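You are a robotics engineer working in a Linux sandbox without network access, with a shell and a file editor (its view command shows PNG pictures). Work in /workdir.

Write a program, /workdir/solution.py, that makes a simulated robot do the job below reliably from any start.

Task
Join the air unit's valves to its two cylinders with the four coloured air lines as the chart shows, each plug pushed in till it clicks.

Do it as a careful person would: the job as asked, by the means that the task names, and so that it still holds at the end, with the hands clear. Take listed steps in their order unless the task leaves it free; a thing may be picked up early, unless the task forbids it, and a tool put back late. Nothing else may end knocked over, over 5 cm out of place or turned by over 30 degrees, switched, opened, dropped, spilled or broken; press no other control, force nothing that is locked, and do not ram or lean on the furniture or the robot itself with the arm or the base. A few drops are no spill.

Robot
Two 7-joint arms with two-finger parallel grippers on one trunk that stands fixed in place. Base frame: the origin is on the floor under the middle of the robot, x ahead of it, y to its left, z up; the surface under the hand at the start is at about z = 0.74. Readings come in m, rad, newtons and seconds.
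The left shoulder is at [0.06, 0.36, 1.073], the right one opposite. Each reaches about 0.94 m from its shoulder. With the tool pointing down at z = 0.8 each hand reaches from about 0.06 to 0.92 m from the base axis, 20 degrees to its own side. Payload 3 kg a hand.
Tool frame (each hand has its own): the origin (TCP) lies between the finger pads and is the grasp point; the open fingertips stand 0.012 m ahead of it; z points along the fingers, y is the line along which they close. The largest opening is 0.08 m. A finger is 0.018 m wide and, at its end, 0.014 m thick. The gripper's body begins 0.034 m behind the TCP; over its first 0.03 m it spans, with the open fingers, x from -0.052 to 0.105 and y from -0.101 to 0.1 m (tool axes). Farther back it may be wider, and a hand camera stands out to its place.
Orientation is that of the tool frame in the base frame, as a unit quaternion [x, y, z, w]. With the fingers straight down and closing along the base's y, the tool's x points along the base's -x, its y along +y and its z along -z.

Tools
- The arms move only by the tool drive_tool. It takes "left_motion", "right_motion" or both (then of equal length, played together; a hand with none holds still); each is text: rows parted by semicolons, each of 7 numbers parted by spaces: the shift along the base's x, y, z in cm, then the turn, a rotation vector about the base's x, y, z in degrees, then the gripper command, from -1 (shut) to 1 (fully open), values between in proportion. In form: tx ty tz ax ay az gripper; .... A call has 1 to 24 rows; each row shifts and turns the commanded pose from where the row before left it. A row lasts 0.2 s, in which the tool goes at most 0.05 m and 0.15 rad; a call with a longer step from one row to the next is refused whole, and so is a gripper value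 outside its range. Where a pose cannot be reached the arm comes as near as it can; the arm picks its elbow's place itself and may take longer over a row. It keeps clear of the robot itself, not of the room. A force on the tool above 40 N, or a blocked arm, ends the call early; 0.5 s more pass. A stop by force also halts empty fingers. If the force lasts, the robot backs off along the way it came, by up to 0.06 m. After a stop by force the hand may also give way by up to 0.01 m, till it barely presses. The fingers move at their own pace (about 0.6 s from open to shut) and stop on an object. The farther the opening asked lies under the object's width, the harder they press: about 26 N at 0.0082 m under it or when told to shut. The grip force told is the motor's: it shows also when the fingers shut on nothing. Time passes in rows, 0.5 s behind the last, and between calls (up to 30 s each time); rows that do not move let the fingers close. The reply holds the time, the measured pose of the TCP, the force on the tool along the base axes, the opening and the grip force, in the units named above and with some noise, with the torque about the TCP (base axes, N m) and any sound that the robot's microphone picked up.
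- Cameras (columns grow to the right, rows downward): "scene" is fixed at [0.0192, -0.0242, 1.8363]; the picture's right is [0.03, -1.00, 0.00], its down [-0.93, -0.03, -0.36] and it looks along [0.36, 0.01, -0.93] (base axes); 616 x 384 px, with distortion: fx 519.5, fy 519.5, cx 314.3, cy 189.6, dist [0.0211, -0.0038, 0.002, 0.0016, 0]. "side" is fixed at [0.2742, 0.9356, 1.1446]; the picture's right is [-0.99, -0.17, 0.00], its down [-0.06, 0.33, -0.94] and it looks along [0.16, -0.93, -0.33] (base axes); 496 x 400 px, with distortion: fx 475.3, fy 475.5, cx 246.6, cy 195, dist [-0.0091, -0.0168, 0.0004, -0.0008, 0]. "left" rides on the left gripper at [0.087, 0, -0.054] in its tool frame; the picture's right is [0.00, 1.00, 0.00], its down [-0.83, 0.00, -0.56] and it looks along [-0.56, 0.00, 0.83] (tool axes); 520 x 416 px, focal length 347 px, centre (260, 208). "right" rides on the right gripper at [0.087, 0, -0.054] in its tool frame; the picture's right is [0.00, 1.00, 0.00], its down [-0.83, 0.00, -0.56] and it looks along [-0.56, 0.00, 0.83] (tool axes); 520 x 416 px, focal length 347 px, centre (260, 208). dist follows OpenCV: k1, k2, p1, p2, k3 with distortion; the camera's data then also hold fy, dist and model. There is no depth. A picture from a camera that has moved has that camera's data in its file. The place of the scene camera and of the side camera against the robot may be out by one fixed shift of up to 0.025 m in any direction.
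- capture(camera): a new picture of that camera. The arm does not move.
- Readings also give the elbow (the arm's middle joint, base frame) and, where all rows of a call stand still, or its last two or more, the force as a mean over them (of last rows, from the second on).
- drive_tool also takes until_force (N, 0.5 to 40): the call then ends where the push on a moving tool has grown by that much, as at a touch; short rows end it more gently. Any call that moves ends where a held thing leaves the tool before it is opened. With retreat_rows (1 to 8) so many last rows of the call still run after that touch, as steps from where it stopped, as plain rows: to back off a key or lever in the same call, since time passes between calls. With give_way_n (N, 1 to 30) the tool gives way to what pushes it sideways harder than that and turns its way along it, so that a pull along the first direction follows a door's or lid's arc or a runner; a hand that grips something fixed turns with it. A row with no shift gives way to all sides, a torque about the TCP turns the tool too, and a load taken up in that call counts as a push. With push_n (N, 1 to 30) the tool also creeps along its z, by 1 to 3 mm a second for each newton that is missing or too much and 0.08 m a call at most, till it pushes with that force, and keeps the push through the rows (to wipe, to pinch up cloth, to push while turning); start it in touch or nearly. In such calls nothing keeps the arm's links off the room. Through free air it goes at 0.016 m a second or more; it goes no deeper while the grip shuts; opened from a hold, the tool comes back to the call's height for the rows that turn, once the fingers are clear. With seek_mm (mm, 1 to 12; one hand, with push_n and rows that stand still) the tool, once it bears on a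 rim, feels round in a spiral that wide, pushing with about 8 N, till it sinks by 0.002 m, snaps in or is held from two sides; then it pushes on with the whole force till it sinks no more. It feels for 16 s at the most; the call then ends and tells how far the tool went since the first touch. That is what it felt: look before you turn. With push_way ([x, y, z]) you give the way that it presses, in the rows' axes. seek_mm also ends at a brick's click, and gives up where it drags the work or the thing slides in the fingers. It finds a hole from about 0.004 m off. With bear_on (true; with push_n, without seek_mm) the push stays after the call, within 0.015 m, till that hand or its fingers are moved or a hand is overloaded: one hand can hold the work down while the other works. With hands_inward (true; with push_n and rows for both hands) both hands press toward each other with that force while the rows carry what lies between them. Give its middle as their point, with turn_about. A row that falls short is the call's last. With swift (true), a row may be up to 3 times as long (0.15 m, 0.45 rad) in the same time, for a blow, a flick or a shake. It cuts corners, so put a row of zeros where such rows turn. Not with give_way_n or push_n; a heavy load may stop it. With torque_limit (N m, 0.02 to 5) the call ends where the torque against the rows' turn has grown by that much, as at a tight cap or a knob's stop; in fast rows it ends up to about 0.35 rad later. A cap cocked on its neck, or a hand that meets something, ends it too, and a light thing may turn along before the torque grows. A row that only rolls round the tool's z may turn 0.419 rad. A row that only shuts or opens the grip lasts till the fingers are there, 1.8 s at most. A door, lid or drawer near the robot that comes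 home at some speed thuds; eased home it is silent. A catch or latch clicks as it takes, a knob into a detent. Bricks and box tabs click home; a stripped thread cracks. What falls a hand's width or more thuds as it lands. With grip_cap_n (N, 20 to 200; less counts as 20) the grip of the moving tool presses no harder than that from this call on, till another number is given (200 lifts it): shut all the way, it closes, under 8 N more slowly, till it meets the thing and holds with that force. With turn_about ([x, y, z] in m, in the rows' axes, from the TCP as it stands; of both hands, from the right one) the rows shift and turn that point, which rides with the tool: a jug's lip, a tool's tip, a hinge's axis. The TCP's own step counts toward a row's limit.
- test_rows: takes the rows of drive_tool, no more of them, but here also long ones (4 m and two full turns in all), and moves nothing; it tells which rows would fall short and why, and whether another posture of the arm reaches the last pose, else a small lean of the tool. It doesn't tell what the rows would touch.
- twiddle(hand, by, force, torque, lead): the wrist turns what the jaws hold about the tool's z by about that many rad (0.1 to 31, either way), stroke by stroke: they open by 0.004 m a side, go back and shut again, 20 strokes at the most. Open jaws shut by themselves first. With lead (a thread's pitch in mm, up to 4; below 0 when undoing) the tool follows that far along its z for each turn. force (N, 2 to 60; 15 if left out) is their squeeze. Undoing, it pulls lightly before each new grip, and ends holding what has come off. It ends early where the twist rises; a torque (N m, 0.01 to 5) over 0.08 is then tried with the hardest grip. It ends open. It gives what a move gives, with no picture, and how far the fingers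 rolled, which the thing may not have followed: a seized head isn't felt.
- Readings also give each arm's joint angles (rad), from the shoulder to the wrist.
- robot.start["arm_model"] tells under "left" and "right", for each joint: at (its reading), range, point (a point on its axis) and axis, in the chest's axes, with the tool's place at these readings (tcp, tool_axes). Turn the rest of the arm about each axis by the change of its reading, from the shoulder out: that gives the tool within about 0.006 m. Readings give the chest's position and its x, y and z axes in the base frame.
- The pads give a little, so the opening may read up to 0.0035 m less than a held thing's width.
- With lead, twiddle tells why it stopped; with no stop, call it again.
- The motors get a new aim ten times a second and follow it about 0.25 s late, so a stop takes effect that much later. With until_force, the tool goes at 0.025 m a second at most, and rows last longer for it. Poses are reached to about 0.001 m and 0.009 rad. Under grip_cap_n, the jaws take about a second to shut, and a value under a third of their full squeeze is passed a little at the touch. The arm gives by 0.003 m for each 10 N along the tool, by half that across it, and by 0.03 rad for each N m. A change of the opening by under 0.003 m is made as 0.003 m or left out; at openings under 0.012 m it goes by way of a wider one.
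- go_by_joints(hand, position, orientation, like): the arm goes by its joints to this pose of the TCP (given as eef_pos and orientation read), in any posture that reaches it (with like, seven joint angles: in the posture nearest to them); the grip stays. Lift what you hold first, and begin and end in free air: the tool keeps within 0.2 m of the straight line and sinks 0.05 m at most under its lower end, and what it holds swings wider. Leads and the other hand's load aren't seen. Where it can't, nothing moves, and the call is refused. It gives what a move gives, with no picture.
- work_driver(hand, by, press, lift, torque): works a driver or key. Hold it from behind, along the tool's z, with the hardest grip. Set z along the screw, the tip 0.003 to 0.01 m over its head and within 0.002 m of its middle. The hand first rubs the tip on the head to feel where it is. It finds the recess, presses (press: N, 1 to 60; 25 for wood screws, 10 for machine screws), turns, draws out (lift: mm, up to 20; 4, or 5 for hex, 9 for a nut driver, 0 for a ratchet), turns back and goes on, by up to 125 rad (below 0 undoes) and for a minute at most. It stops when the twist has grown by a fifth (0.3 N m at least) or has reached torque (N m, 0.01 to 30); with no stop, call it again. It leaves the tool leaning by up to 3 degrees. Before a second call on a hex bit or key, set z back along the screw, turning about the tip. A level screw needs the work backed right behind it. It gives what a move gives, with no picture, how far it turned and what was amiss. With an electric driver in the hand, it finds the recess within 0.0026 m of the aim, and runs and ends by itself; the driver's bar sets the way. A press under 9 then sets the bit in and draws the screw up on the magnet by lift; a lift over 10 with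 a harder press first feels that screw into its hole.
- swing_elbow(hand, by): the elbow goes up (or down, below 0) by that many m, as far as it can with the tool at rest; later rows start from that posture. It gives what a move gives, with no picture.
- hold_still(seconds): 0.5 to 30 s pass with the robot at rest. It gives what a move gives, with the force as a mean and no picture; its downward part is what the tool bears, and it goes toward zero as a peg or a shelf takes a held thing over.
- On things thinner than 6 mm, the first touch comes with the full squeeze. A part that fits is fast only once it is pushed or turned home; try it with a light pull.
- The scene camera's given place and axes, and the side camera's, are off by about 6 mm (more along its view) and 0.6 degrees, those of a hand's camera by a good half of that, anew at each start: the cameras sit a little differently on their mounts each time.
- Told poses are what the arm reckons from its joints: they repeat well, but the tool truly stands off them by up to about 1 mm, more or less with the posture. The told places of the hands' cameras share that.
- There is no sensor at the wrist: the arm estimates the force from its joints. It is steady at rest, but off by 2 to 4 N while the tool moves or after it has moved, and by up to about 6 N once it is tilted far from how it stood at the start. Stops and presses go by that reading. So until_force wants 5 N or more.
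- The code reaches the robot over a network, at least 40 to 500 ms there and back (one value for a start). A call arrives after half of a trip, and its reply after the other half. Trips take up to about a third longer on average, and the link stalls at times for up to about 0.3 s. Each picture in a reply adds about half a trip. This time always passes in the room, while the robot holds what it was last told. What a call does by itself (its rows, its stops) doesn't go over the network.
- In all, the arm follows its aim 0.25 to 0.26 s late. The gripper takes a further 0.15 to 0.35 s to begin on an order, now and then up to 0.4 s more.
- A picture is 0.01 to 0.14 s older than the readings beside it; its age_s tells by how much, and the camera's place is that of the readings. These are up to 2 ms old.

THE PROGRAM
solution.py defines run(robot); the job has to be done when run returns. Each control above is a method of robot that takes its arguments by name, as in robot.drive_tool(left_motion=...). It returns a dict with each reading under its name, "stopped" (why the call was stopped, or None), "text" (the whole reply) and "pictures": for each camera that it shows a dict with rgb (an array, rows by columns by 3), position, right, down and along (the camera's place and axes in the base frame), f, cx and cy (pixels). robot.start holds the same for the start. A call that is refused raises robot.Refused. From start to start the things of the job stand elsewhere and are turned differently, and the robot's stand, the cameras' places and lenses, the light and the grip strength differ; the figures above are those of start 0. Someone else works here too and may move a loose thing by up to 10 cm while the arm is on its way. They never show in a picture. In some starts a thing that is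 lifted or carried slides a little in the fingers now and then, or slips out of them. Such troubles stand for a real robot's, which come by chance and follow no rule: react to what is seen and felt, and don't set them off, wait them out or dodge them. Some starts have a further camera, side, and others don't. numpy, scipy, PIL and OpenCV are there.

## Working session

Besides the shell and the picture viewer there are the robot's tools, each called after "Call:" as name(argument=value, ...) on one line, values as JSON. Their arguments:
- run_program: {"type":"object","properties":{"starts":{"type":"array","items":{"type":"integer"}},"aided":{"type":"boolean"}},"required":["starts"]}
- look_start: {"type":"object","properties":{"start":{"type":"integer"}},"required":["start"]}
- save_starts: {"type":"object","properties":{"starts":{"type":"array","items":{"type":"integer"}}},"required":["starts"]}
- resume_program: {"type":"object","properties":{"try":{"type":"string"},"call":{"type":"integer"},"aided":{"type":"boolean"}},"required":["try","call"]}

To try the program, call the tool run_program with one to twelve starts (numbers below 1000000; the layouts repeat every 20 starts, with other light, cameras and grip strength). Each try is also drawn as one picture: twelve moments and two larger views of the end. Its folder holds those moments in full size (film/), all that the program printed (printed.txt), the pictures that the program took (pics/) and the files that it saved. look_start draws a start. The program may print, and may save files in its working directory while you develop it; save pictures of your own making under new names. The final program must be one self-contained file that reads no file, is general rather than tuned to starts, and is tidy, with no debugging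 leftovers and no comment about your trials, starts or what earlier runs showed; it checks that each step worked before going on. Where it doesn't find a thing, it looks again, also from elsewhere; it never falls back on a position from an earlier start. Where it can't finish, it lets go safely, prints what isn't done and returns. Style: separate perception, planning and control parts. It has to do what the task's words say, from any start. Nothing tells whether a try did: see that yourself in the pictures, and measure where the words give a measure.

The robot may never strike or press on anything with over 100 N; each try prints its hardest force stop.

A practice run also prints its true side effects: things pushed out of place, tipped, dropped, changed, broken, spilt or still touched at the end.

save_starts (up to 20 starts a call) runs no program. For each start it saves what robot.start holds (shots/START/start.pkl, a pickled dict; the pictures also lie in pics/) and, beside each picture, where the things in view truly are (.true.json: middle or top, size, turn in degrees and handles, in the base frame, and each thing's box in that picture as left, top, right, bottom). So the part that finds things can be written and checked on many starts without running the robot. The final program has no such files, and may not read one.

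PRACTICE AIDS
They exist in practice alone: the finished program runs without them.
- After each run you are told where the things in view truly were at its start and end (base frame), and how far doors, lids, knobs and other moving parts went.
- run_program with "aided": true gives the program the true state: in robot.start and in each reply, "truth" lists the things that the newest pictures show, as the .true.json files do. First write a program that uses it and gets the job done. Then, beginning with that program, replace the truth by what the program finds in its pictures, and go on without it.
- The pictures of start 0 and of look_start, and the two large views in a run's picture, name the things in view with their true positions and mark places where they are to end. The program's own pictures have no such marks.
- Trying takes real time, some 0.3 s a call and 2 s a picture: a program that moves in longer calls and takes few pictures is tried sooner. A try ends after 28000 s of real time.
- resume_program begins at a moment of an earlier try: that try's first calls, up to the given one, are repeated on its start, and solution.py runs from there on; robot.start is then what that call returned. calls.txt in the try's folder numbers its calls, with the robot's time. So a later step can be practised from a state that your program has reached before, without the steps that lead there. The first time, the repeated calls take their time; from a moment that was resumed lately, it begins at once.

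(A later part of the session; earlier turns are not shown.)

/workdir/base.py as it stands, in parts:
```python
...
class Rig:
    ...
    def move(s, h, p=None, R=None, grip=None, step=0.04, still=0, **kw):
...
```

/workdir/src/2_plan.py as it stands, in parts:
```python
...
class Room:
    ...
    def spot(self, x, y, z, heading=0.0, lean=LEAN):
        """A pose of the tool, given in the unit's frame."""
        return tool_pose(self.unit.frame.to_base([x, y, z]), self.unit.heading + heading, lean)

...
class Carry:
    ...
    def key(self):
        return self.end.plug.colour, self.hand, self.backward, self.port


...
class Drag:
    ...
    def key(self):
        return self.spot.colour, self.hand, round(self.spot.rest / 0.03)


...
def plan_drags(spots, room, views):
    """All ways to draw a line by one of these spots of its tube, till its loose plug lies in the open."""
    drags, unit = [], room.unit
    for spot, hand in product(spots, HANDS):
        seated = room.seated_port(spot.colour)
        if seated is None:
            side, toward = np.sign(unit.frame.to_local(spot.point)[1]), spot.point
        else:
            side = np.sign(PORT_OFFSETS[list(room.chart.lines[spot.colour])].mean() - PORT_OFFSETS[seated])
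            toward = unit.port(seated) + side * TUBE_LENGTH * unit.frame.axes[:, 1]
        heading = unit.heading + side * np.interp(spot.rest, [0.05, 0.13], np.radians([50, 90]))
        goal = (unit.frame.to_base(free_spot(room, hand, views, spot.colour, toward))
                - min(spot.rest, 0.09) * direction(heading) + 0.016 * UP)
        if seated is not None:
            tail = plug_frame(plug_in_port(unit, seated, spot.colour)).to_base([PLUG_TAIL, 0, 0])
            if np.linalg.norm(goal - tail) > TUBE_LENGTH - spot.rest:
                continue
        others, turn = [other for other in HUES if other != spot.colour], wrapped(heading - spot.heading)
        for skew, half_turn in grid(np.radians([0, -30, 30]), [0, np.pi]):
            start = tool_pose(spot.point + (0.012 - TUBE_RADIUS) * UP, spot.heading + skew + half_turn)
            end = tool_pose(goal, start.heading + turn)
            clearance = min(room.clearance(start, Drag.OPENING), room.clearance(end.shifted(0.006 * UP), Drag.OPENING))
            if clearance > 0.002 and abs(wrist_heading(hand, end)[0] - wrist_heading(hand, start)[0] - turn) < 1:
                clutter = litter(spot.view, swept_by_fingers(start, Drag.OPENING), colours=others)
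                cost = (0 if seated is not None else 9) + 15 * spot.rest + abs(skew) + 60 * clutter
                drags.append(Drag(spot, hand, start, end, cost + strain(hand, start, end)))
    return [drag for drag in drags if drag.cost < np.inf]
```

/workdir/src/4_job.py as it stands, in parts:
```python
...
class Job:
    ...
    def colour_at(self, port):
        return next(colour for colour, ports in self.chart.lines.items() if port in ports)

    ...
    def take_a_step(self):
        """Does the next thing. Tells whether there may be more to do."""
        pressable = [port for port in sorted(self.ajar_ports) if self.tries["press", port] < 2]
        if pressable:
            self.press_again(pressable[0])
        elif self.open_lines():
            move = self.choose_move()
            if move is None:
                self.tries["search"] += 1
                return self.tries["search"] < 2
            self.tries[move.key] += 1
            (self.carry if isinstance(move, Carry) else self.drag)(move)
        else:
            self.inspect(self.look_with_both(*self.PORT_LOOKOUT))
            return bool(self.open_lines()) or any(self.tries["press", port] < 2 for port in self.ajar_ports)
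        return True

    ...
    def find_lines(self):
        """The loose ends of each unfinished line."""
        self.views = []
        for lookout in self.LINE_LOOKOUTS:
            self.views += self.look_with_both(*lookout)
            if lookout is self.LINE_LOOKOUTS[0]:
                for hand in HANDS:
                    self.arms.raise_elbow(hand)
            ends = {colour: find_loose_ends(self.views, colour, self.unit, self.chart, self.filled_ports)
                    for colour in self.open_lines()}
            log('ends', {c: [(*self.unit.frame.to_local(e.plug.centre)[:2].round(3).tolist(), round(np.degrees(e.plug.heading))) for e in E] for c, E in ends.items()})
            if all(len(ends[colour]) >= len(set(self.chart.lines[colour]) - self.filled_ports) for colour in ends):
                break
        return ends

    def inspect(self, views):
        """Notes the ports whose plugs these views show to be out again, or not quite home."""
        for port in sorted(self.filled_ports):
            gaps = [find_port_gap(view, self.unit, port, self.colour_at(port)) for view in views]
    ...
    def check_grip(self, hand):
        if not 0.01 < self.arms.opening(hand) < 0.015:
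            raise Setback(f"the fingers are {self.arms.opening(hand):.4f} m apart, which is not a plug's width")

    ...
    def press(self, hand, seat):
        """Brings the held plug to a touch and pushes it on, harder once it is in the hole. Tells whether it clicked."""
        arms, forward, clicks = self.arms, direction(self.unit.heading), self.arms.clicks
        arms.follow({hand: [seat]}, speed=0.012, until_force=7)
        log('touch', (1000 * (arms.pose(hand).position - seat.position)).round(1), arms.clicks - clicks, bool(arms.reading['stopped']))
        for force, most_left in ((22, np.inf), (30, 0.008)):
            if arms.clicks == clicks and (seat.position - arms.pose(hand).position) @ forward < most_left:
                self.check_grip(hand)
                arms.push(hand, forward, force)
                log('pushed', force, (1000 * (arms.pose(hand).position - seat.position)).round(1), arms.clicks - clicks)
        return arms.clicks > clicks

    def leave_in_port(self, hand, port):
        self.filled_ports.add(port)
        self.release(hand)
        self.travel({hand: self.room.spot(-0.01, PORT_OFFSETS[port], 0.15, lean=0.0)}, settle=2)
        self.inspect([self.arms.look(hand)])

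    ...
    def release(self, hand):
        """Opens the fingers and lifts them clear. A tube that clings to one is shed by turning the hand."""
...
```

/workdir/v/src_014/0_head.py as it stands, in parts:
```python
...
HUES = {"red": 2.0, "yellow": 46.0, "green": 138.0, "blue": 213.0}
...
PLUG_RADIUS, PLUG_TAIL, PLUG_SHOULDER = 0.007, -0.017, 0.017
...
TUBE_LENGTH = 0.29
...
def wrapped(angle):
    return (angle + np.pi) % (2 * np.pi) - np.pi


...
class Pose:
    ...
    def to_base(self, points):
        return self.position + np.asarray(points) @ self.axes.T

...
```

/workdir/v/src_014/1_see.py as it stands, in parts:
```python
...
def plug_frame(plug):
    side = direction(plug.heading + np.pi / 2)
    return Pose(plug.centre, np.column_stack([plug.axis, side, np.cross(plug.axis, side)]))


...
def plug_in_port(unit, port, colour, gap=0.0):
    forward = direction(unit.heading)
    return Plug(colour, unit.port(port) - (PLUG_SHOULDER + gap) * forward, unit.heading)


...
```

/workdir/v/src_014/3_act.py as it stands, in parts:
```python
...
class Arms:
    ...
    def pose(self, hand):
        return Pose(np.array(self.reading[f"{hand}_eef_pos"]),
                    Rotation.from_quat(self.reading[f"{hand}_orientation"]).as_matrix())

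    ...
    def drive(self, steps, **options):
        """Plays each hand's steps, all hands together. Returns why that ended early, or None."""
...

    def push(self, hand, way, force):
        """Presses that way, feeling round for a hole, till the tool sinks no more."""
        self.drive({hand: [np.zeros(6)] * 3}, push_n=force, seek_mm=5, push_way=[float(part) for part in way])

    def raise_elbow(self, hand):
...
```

```bash
cd /workdir && cp -r src v/src_019 && python3 - <<'E'
import re
def sub(f,a,b):
    s=open(f).read(); assert s.count(a)==1,(f,a,s.count(a)); open(f,'w').write(s.replace(a,b))
sub('src/3_act.py','''    def push(self, hand, way, force):
        """Presses that way, feeling round for a hole, till the tool sinks no more."""
        self.drive({hand: [np.zeros(6)] * 3}, push_n=force, seek_mm=5, push_way=[float(part) for part in way])
''','''    def push(self, hand, way, force, seek=False):
        """Presses straight that way; with seek, it first feels round for a hole."""
        options = {"seek_mm": 5} if seek else {}
        self.drive({hand: [np.zeros(6)] * 8}, push_n=force, push_way=[float(part) for part in way], **options)
''')
sub('src/4_job.py','''        """Brings the held plug to a touch and pushes it on, harder once it is in the hole. Tells whether it clicked."""
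''','''        """Brings the held plug to a touch and pushes it on; on the rim it feels for the hole. Tells if it clicked."""
''')
sub('src/4_job.py','''        for force, most_left in ((22, np.inf), (30, 0.008)):
            if arms.clicks == clicks and (seat.position - arms.pose(hand).position) @ forward < most_left:
                self.check_grip(hand)
                arms.push(hand, forward, force)
''','''        for force, rim in ((22, 0.0125), (30, 0.009)):
            if arms.clicks == clicks:
                self.check_grip(hand)
                arms.push(hand, forward, force, seek=(seat.position - arms.pose(hand).position) @ forward > rim)
''')
sub('src/4_job.py','''            self.tries[move.key] += 1
''','''            self.tries[move.key] += 1
''')
sub('src/4_job.py','''        self.filled_ports.add(port)
        self.release(hand)
''','''        self.filled_ports.add(port)
        self.tries = Counter({key: count for key, count in self.tries.items() if key[0] != self.colour_at(port)})
        self.release(hand)
''')
sub('src/2_plan.py','''        if seated is not None:
            tail = plug_frame(plug_in_port(unit, seated, spot.colour)).to_base([PLUG_TAIL, 0, 0])
            if np.linalg.norm(goal - tail) > TUBE_LENGTH - spot.rest:
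                continue
        others, turn = [other for other in HUES if other != spot.colour], wrapped(heading - spot.heading)
''','''        others, turn = [other for other in HUES if other != spot.colour], wrapped(heading - spot.heading)
        if np.linalg.norm(goal - spot.point) < 0.03 and abs(turn) < 0.5:
            continue
        if seated is not None:
            tail = plug_frame(plug_in_port(unit, seated, spot.colour)).to_base([PLUG_TAIL, 0, 0])
            if np.linalg.norm(goal - tail) > TUBE_LENGTH - spot.rest:
                continue
''')
sub('src/1_see.py','''    return ends



def find_tube''','''    return ends


def find_tube''')
E
./build.sh dbg
```

```text
1474 solution.py
```

Call:
run_program(starts=[203,204,205,209,210,212,214,215,217,211,207,216])

```text
start 203: the program ran to its end; ended at 513 s after 208 calls; force stops 0; side effects: none; picture: runs/021_start203/film.png
truly, at the start (base frame, m): blue air line middle [0.601, -0.263, 0.743]; blue tube plug middle [0.692, -0.228, 0.747], turned -82.0 degrees; blue tube plug middle [0.699, -0.271, 0.747], turned -82.0 degrees; red air line middle [0.598, 0.38, 0.743]; red tube plug middle [0.677, 0.439, 0.747], turned -66.0 degrees; red tube plug middle [0.694, 0.399, 0.747], turned -66.0 degrees; yellow air line middle [0.377, 0.24, 0.743]; yellow tube plug middle [0.467, 0.277, 0.747], turned -81.0 degrees; yellow tube plug middle [0.474, 0.234, 0.747], turned -81.0 degrees; green air line middle [0.443, -0.371, 0.743]; green tube plug middle [0.533, -0.335, 0.747], turned -81.0 degrees; green tube plug middle [0.54, -0.378, 0.747], turned -81.0 degrees
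truly, at the end (base frame, m): blue air line middle [0.441, 0.131, 0.761]; blue tube plug middle [0.532, 0.168, 0.782], turned -90.0 degrees; blue tube plug middle [0.532, 0.097, 0.782], turned -90.0 degrees; red air line middle [0.448, 0.147, 0.766]; red tube plug middle [0.532, 0.236, 0.782], turned -90.0 degrees; red tube plug middle [0.532, 0.059, 0.782], turned -90.0 degrees; yellow air line middle [0.447, -0.067, 0.766]; yellow tube plug middle [0.531, 0.021, 0.782], turned -90.0 degrees; yellow tube plug middle [0.531, -0.156, 0.782], turned -90.0 degrees; green air line middle [0.44, -0.05, 0.761]; green tube plug middle [0.531, -0.017, 0.782], turned -90.0 degrees; green tube plug middle [0.531, -0.088, 0.782], turned -90.0 degrees
All four lines are joined as the chart shows.

start 204: the program ran to its end; ended at 445 s after 210 calls; force stops 0; side effects: none; picture: runs/021_start204/film.png
truly, at the start (base frame, m): blue air line middle [0.579, -0.239, 0.743]; blue tube plug middle [0.679, -0.234, 0.747], turned -112.0 degrees; blue tube plug middle [0.663, -0.274, 0.747], turned -111.0 degrees; red air line middle [0.608, 0.32, 0.743]; red tube plug middle [0.689, 0.361, 0.747], turned -62.0 degrees; red tube plug middle [0.71, 0.322, 0.747], turned -62.0 degrees; yellow air line middle [0.409, 0.393, 0.743]; yellow tube plug middle [0.501, 0.362, 0.747], turned -122.0 degrees; yellow tube plug middle [0.478, 0.324, 0.747], turned -122.0 degrees; green air line middle [0.44, -0.383, 0.743]; green tube plug middle [0.527, -0.34, 0.747], turned -77.0 degrees; green tube plug middle [0.537, -0.383, 0.747], turned -77.0 degrees; air line chart middle [0.869, 0.026, 0.875], turned -96.0 degrees
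truly, at the end (base frame, m): blue air line middle [0.443, 0.115, 0.761]; blue tube plug middle [0.531, 0.168, 0.782], turned -90.0 degrees; blue tube plug middle [0.531, 0.097, 0.782], turned -90.0 degrees; red air line middle [0.448, 0.152, 0.765]; red tube plug middle [0.531, 0.236, 0.781], turned -89.0 degrees; red tube plug middle [0.531, 0.059, 0.782], turned -90.0 degrees; yellow air line middle [0.447, -0.067, 0.766]; yellow tube plug middle [0.531, 0.021, 0.782], turned -90.0 degrees; yellow tube plug middle [0.531, -0.156, 0.782], turned -90.0 degrees; green air line middle [0.44, -0.051, 0.761]; green tube plug middle [0.531, -0.017, 0.782], turned -90.0 degrees; green tube plug middle [0.531, -0.088, 0.782], turned -90.0 degrees
All four lines are joined as the chart shows.

start 205: the program ran to its end; ended at 1346 s after 583 calls; force stops 3, the hardest at 40 N; side effects: none; picture: runs/021_start205/film.png
truly, at the start (base frame, m): blue air line middle [0.509, -0.15, 0.746]; blue tube plug middle [0.605, -0.125, 0.747], turned -93.0 degrees; blue tube plug middle [0.603, -0.169, 0.747], turned -93.0 degrees; red air line middle [0.415, 0.501, 0.743]; red tube plug middle [0.496, 0.555, 0.747], turned -69.0 degrees; red tube plug middle [0.512, 0.514, 0.747], turned -69.0 degrees; yellow air line middle [0.312, 0.431, 0.743]; yellow tube plug middle [0.409, 0.442, 0.747], turned -96.0 degrees; yellow tube plug middle [0.404, 0.398, 0.747], turned -96.0 degrees; green air line middle [0.501, -0.325, 0.743]; green tube plug middle [0.579, -0.266, 0.747], turned -66.0 degrees; green tube plug middle [0.597, -0.307, 0.747], turned -66.0 degrees; air line chart middle [0.742, 0.121, 0.875], turned -93.0 degrees
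truly, at the end (base frame, m): blue air line middle [0.341, 0.176, 0.761]; blue tube plug middle [0.432, 0.218, 0.782], turned -90.0 degrees; blue tube plug middle [0.432, 0.147, 0.782], turned -90.0 degrees; red air line middle [0.347, 0.198, 0.766]; red tube plug middle [0.431, 0.286, 0.782], turned -91.0 degrees; red tube plug middle [0.431, 0.109, 0.782], turned -91.0 degrees; yellow air line middle [0.348, -0.02, 0.765]; yellow tube plug middle [0.432, 0.071, 0.782], turned -90.0 degrees; yellow tube plug middle [0.431, -0.106, 0.782], turned -90.0 degrees; green air line middle [0.34, -0.001, 0.761]; green tube plug middle [0.431, 0.033, 0.782], turned -91.0 degrees; green tube plug middle [0.431, -0.038, 0.782], turned -90.0 degrees
Setback: the yellow plug has slid between the fingers
Setback: the yellow plug has slid between the fingers
Setback: the yellow plug has slid between the fingers
Setback: the left hand ended 0.011 m short (no stop was told)
The plug has come out of 2A
Setback: the fingers are 0.0000 m apart, which is not a tube's width
Setback: from close by, the yellow plug is not where it can be taken
Setback: from close by, the yellow plug is not where it can be taken
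Setback: the yellow plug has slid between the fingers
Setback: the yellow plug has slid between the fingers
All four lines are joined as the chart shows.

start 209: the program ran to its end; ended at 461 s after 221 calls; force stops 0; side effects: none; picture: runs/021_start209/film.png
truly, at the start (base frame, m): blue air line middle [0.507, -0.405, 0.743]; blue tube plug middle [0.593, -0.376, 0.747], turned -71.0 degrees; blue tube plug middle [0.607, -0.417, 0.747], turned -71.0 degrees; red air line middle [0.569, 0.289, 0.743]; red tube plug middle [0.655, 0.327, 0.747], turned -80.0 degrees; red tube plug middle [0.663, 0.283, 0.747], turned -80.0 degrees; yellow air line middle [0.406, 0.298, 0.743]; yellow tube plug middle [0.504, 0.29, 0.747], turned -108.0 degrees; yellow tube plug middle [0.49, 0.248, 0.747], turned -108.0 degrees; green air line middle [0.379, -0.485, 0.743]; green tube plug middle [0.466, -0.439, 0.747], turned -76.0 degrees; green tube plug middle [0.477, -0.482, 0.747], turned -76.0 degrees; air line chart middle [0.714, -0.094, 0.875], turned -96.0 degrees; tied tube coil middle [0.9, 0.36, 0.751], turned -160.0 degrees
truly, at the end (base frame, m): blue air line middle [0.392, 0.047, 0.761]; blue tube plug middle [0.481, 0.068, 0.782], turned -90.0 degrees; blue tube plug middle [0.481, -0.003, 0.782], turned -90.0 degrees; red air line middle [0.399, 0.048, 0.765]; red tube plug middle [0.481, 0.136, 0.782], turned -90.0 degrees; red tube plug middle [0.481, -0.041, 0.782], turned -90.0 degrees; yellow air line middle [0.397, -0.166, 0.766]; yellow tube plug middle [0.481, -0.079, 0.782], turned -90.0 degrees; yellow tube plug middle [0.481, -0.256, 0.782], turned -90.0 degrees; green air line middle [0.39, -0.15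, 0.76]; green tube plug middle [0.481, -0.117, 0.782], turned -90.0 degrees; green tube plug middle [0.481, -0.188, 0.782], turned -90.0 degrees
Setback: the left hand ended 0.067 m short (no stop was told)
All four lines are joined as the chart shows.

start 210: the program ran to its end; ended at 451 s after 208 calls; force stops 0; side effects: none; picture: runs/021_start210/film.png
truly, at the start (base frame, m): blue air line middle [0.472, -0.33, 0.743]; blue tube plug middle [0.568, -0.312, 0.747], turned -93.0 degrees; blue tube plug middle [0.566, -0.356, 0.747], turned -92.0 degrees; red air line middle [0.661, 0.412, 0.743]; red tube plug middle [0.752, 0.376, 0.747], turned -125.0 degrees; red tube plug middle [0.727, 0.339, 0.747], turned -125.0 degrees; yellow air line middle [0.555, 0.361, 0.743]; yellow tube plug middle [0.653, 0.353, 0.747], turned -108.0 degrees; yellow tube plug middle [0.64, 0.311, 0.747], turned -107.0 degrees; green air line middle [0.403, -0.407, 0.743]; green tube plug middle [0.496, -0.378, 0.747], turned -86.0 degrees; green tube plug middle [0.499, -0.421, 0.747], turned -86.0 degrees; air line chart middle [0.803, -0.106, 0.875], turned -91.0 degrees
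truly, at the end (base frame, m): blue air line middle [0.49, 0.081, 0.761]; blue tube plug middle [0.581, 0.118, 0.782], turned -90.0 degrees; blue tube plug middle [0.581, 0.047, 0.782], turned -90.0 degrees; red air line middle [0.497, 0.097, 0.766]; red tube plug middle [0.581, 0.186, 0.782], turned -90.0 degrees; red tube plug middle [0.581, 0.009, 0.782], turned -90.0 degrees; yellow air line middle [0.497, -0.117, 0.766]; yellow tube plug middle [0.581, -0.029, 0.782], turned -90.0 degrees; yellow tube plug middle [0.581, -0.206, 0.782], turned -90.0 degrees; green air line middle [0.49, -0.101, 0.761]; green tube plug middle [0.581, -0.067, 0.782], turned -90.0 degrees; green tube plug middle [0.581, -0.138, 0.782], turned -90.0 degrees
All four lines are joined as the chart shows.

start 212: the program ran to its end; ended at 535 s after 243 calls; force stops 0; side effects: none; picture: runs/021_start212/film.png
truly, at the start (base frame, m): blue air line middle [0.301, -0.396, 0.743]; blue tube plug middle [0.391, -0.36, 0.747], turned -81.0 degrees; blue tube plug middle [0.398, -0.403, 0.747], turned -81.0 degrees; red air line middle [0.397, 0.307, 0.743]; red tube plug middle [0.473, 0.369, 0.747], turned -64.0 degrees; red tube plug middle [0.492, 0.33, 0.747], turned -64.0 degrees; yellow air line middle [0.507, 0.186, 0.747]; yellow tube plug middle [0.589, 0.231, 0.747], turned -67.0 degrees; yellow tube plug middle [0.607, 0.19, 0.747], turned -67.0 degrees; green air line middle [0.501, -0.528, 0.743]; green tube plug middle [0.564, -0.454, 0.747], turned -54.0 degrees; green tube plug middle [0.59, -0.489, 0.747], turned -54.0 degrees; air line chart middle [0.728, -0.097, 0.875], turned -84.0 degrees
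truly, at the end (base frame, m): blue air line middle [0.34, 0.031, 0.761]; blue tube plug middle [0.431, 0.068, 0.782], turned -90.0 degrees; blue tube plug middle [0.431, -0.003, 0.782], turned -90.0 degrees; red air line middle [0.347, 0.047, 0.766]; red tube plug middle [0.432, 0.136, 0.782], turned -90.0 degrees; red tube plug middle [0.431, -0.041, 0.782], turned -90.0 degrees; yellow air line middle [0.348, -0.163, 0.766]; yellow tube plug middle [0.431, -0.079, 0.782], turned -90.0 degrees; yellow tube plug middle [0.431, -0.256, 0.782], turned -89.0 degrees; green air line middle [0.34, -0.151, 0.761]; green tube plug middle [0.431, -0.117, 0.782], turned -90.0 degrees; green tube plug middle [0.431, -0.188, 0.782], turned -90.0 degrees
Setback: the left hand ended 0.012 m short (no stop was told)
All four lines are joined as the chart shows.

start 214: the program ran to its end; ended at 498 s after 210 calls; force stops 0; side effects: none; picture: runs/021_start214/film.png
truly, at the start (base frame, m): blue air line middle [0.529, -0.269, 0.743]; blue tube plug middle [0.607, -0.211, 0.747], turned -66.0 degrees; blue tube plug middle [0.625, -0.251, 0.747], turned -66.0 degrees; red air line middle [0.512, 0.399, 0.743]; red tube plug middle [0.594, 0.453, 0.747], turned -70.0 degrees; red tube plug middle [0.609, 0.412, 0.747], turned -70.0 degrees; yellow air line middle [0.29, 0.413, 0.743]; yellow tube plug middle [0.388, 0.412, 0.747], turned -103.0 degrees; yellow tube plug middle [0.377, 0.369, 0.747], turned -103.0 degrees; green air line middle [0.429, -0.222, 0.743]; green tube plug middle [0.519, -0.184, 0.747], turned -80.0 degrees; green tube plug middle [0.526, -0.227, 0.747], turned -80.0 degrees; air line chart middle [0.742,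 0.121, 0.875], turned -75.0 degrees
truly, at the end (base frame, m): blue air line middle [0.341, 0.18, 0.761]; blue tube plug middle [0.432, 0.218, 0.782], turned -90.0 degrees; blue tube plug middle [0.432, 0.147, 0.782], turned -90.0 degrees; red air line middle [0.348, 0.198, 0.766]; red tube plug middle [0.432, 0.286, 0.782], turned -90.0 degrees; red tube plug middle [0.432, 0.109, 0.782], turned -90.0 degrees; yellow air line middle [0.347, -0.016, 0.766]; yellow tube plug middle [0.432, 0.071, 0.782], turned -90.0 degrees; yellow tube plug middle [0.431, -0.106, 0.782], turned -90.0 degrees; green air line middle [0.34, -0.005, 0.76]; green tube plug middle [0.431, 0.033, 0.782], turned -90.0 degrees; green tube plug middle [0.431, -0.038, 0.782], turned -90.0 degrees
All four lines are joined as the chart shows.

start 215: the program ran to its end; ended at 462 s after 209 calls; force stops 0; side effects: none; picture: runs/021_start215/film.png
truly, at the start (base frame, m): blue air line middle [0.313, -0.37, 0.743]; blue tube plug middle [0.41, -0.381, 0.747], turned -109.0 degrees; blue tube plug middle [0.395, -0.422, 0.747], turned -109.0 degrees; red air line middle [0.451, 0.318, 0.743]; red tube plug middle [0.549, 0.313, 0.747], turned -106.0 degrees; red tube plug middle [0.537, 0.27, 0.747], turned -106.0 degrees; yellow air line middle [0.329, 0.209, 0.743]; yellow tube plug middle [0.425, 0.228, 0.747], turned -92.0 degrees; yellow tube plug middle [0.424, 0.184, 0.747], turned -92.0 degrees; green air line middle [0.279, -0.509, 0.743]; green tube plug middle [0.376, -0.494, 0.747], turned -95.0 degrees; green tube plug middle [0.372, -0.538, 0.747], turned -95.0 degrees; air line chart middle [0.765, -0.11, 0.875], turned -77.0 degrees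; tied tube coil middle [0.85, 0.31, 0.751], turned -160.0 degrees
truly, at the end (base frame, m): blue air line middle [0.341, -0.021, 0.761]; blue tube plug middle [0.432, 0.018, 0.782], turned -90.0 degrees; blue tube plug middle [0.431, -0.053, 0.782], turned -90.0 degrees; red air line middle [0.347, -0.003, 0.765]; red tube plug middle [0.431, 0.086, 0.782], turned -90.0 degrees; red tube plug middle [0.431, -0.091, 0.782], turned -90.0 degrees; yellow air line middle [0.347, -0.217, 0.766]; yellow tube plug middle [0.431, -0.129, 0.782], turned -90.0 degrees; yellow tube plug middle [0.431, -0.306, 0.782], turned -90.0 degrees; green air line middle [0.34, -0.201, 0.761]; green tube plug middle [0.431, -0.167, 0.782], turned -90.0 degrees; green tube plug middle [0.431, -0.238, 0.782], turned -90.0 degrees
All four lines are joined as the chart shows.

start 217: the program ran to its end; ended at 534 s after 231 calls; force stops 0; side effects: none; picture: runs/021_start217/film.png
truly, at the start (base frame, m): blue air line middle [0.602, -0.332, 0.743]; blue tube plug middle [0.702, -0.334, 0.747], turned -129.0 degrees; blue tube plug middle [0.675, -0.368, 0.747], turned -129.0 degrees; red air line middle [0.389, 0.321, 0.743]; red tube plug middle [0.462, 0.387, 0.747], turned -61.0 degrees; red tube plug middle [0.483, 0.348, 0.747], turned -61.0 degrees; yellow air line middle [0.521, 0.298, 0.743]; yellow tube plug middle [0.619, 0.306, 0.747], turned -98.0 degrees; yellow tube plug middle [0.613, 0.263, 0.747], turned -98.0 degrees; green air line middle [0.419, -0.506, 0.743]; green tube plug middle [0.504, -0.458, 0.747], turned -74.0 degrees; green tube plug middle [0.516, -0.5, 0.747], turned -74.0 degrees; air line chart middle [0.753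, -0.015, 0.875], turned -92.0 degrees
truly, at the end (base frame, m): blue air line middle [0.452, 0.0, 0.762]; blue tube plug middle [0.531, 0.068, 0.782], turned -90.0 degrees; blue tube plug middle [0.531, -0.003, 0.782], turned -90.0 degrees; red air line middle [0.448, 0.049, 0.763]; red tube plug middle [0.531, 0.136, 0.782], turned -90.0 degrees; red tube plug middle [0.531, -0.041, 0.782], turned -90.0 degrees; yellow air line middle [0.447, -0.168, 0.765]; yellow tube plug middle [0.531, -0.079, 0.782], turned -90.0 degrees; yellow tube plug middle [0.531, -0.256, 0.782], turned -90.0 degrees; green air line middle [0.44, -0.151, 0.761]; green tube plug middle [0.531, -0.117, 0.782], turned -90.0 degrees; green tube plug middle [0.531, -0.188, 0.782], turned -90.0 degrees
Setback: the blue plug has slid between the fingers
All four lines are joined as the chart shows.

start 211: the program ran to its end; ended at 476 s after 207 calls; force stops 0; side effects: none; picture: runs/021_start211/film.png
truly, at the start (base frame, m): blue air line middle [0.588, -0.281, 0.743]; blue tube plug middle [0.665, -0.222, 0.747], turned -65.0 degrees; blue tube plug middle [0.683, -0.262, 0.747], turned -65.0 degrees; red air line middle [0.542, 0.417, 0.743]; red tube plug middle [0.624, 0.471, 0.747], turned -70.0 degrees; red tube plug middle [0.639, 0.429, 0.747], turned -69.0 degrees; yellow air line middle [0.462, 0.372, 0.744]; yellow tube plug middle [0.561, 0.375, 0.747], turned -101.0 degrees; yellow tube plug middle [0.551, 0.329, 0.747], turned -103.0 degrees; green air line middle [0.55, -0.382, 0.743]; green tube plug middle [0.648, -0.38, 0.747], turned -102.0 degrees; green tube plug middle [0.639, -0.423, 0.747], turned -102.0 degrees; air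 line chart middle [0.804, 0.013, 0.875], turned -87.0 degrees
truly, at the end (base frame, m): blue air line middle [0.441, 0.13, 0.761]; blue tube plug middle [0.531, 0.168, 0.782], turned -90.0 degrees; blue tube plug middle [0.531, 0.097, 0.782], turned -90.0 degrees; red air line middle [0.447, 0.147, 0.766]; red tube plug middle [0.531, 0.236, 0.782], turned -90.0 degrees; red tube plug middle [0.531, 0.059, 0.782], turned -90.0 degrees; yellow air line middle [0.447, -0.068, 0.765]; yellow tube plug middle [0.531, 0.021, 0.782], turned -90.0 degrees; yellow tube plug middle [0.531, -0.156, 0.782], turned -91.0 degrees; green air line middle [0.44, -0.05, 0.761]; green tube plug middle [0.531, -0.017, 0.782], turned -90.0 degrees; green tube plug middle [0.531, -0.088, 0.782], turned -90.0 degrees
All four lines are joined as the chart shows.

start 207: the program ran to its end; ended at 574 s after 265 calls; force stops 0; side effects: none; picture: runs/021_start207/film.png
truly, at the start (base frame, m): blue air line middle [0.485, -0.19, 0.743]; blue tube plug middle [0.58, -0.21, 0.747], turned -115.0 degrees; blue tube plug middle [0.562, -0.25, 0.747], turned -115.0 degrees; red air line middle [0.628, 0.495, 0.743]; red tube plug middle [0.726, 0.498, 0.747], turned -102.0 degrees; red tube plug middle [0.717, 0.454, 0.747], turned -102.0 degrees; yellow air line middle [0.611, 0.367, 0.743]; yellow tube plug middle [0.693, 0.403, 0.747], turned -64.0 degrees; yellow tube plug middle [0.712, 0.364, 0.747], turned -64.0 degrees; green air line middle [0.632, -0.362, 0.743]; green tube plug middle [0.696, -0.288, 0.747], turned -54.0 degrees; green tube plug middle [0.722, -0.324, 0.747], turned -54.0 degrees; air line chart middle [0.828, 0.115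, 0.875], turned -90.0 degrees
truly, at the end (base frame, m): blue air line middle [0.491, 0.178, 0.761]; blue tube plug middle [0.582, 0.218, 0.782], turned -90.0 degrees; blue tube plug middle [0.582, 0.147, 0.782], turned -90.0 degrees; red air line middle [0.497, 0.197, 0.766]; red tube plug middle [0.582, 0.286, 0.782], turned -90.0 degrees; red tube plug middle [0.581, 0.109, 0.782], turned -90.0 degrees; yellow air line middle [0.499, -0.01, 0.765]; yellow tube plug middle [0.581, 0.071, 0.782], turned -90.0 degrees; yellow tube plug middle [0.581, -0.106, 0.782], turned -90.0 degrees; green air line middle [0.49, 0.0, 0.76]; green tube plug middle [0.581, 0.033, 0.782], turned -90.0 degrees; green tube plug middle [0.581, -0.038, 0.782], turned -90.0 degrees
Setback: the left hand ended 0.009 m short (no stop was told)
Setback: the yellow plug has slid between the fingers
All four lines are joined as the chart shows.

start 216: the program ran to its end; ended at 552 s after 258 calls; force stops 0; side effects: none; picture: runs/021_start216/film.png
truly, at the start (base frame, m): blue air line middle [0.559, -0.272, 0.743]; blue tube plug middle [0.634, -0.209, 0.747], turned -63.0 degrees; blue tube plug middle [0.654, -0.248, 0.747], turned -63.0 degrees; red air line middle [0.514, 0.524, 0.743]; red tube plug middle [0.612, 0.523, 0.747], turned -103.0 degrees; red tube plug middle [0.602, 0.48, 0.747], turned -103.0 degrees; yellow air line middle [0.357, 0.418, 0.743]; yellow tube plug middle [0.455, 0.406, 0.747], turned -110.0 degrees; yellow tube plug middle [0.439, 0.364, 0.747], turned -110.0 degrees; green air line middle [0.353, -0.345, 0.743]; green tube plug middle [0.448, -0.321, 0.747], turned -89.0 degrees; green tube plug middle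 [0.449, -0.365, 0.747], turned -89.0 degrees; air line chart middle [0.773, 0.134, 0.875], turned -82.0 degrees
truly, at the end (base frame, m): blue air line middle [0.391, 0.183, 0.76]; blue tube plug middle [0.481, 0.218, 0.782], turned -90.0 degrees; blue tube plug middle [0.482, 0.147, 0.782], turned -90.0 degrees; red air line middle [0.398, 0.197, 0.766]; red tube plug middle [0.482, 0.286, 0.782], turned -90.0 degrees; red tube plug middle [0.482, 0.109, 0.782], turned -90.0 degrees; yellow air line middle [0.397, -0.017, 0.766]; yellow tube plug middle [0.481, 0.071, 0.782], turned -90.0 degrees; yellow tube plug middle [0.481, -0.106, 0.782], turned -90.0 degrees; green air line middle [0.39, -0.001, 0.76]; green tube plug middle [0.481, 0.033, 0.782], turned -90.0 degrees; green tube plug middle [0.481, -0.038, 0.782], turned -90.0 degrees
Setback: the green plug has slid between the fingers
Setback: the left hand ended 0.076 m short (stopped in row 6 (left hand): the held thing left the tool; the commanded pose is now the measured one)
All four lines are joined as the chart shows.
```

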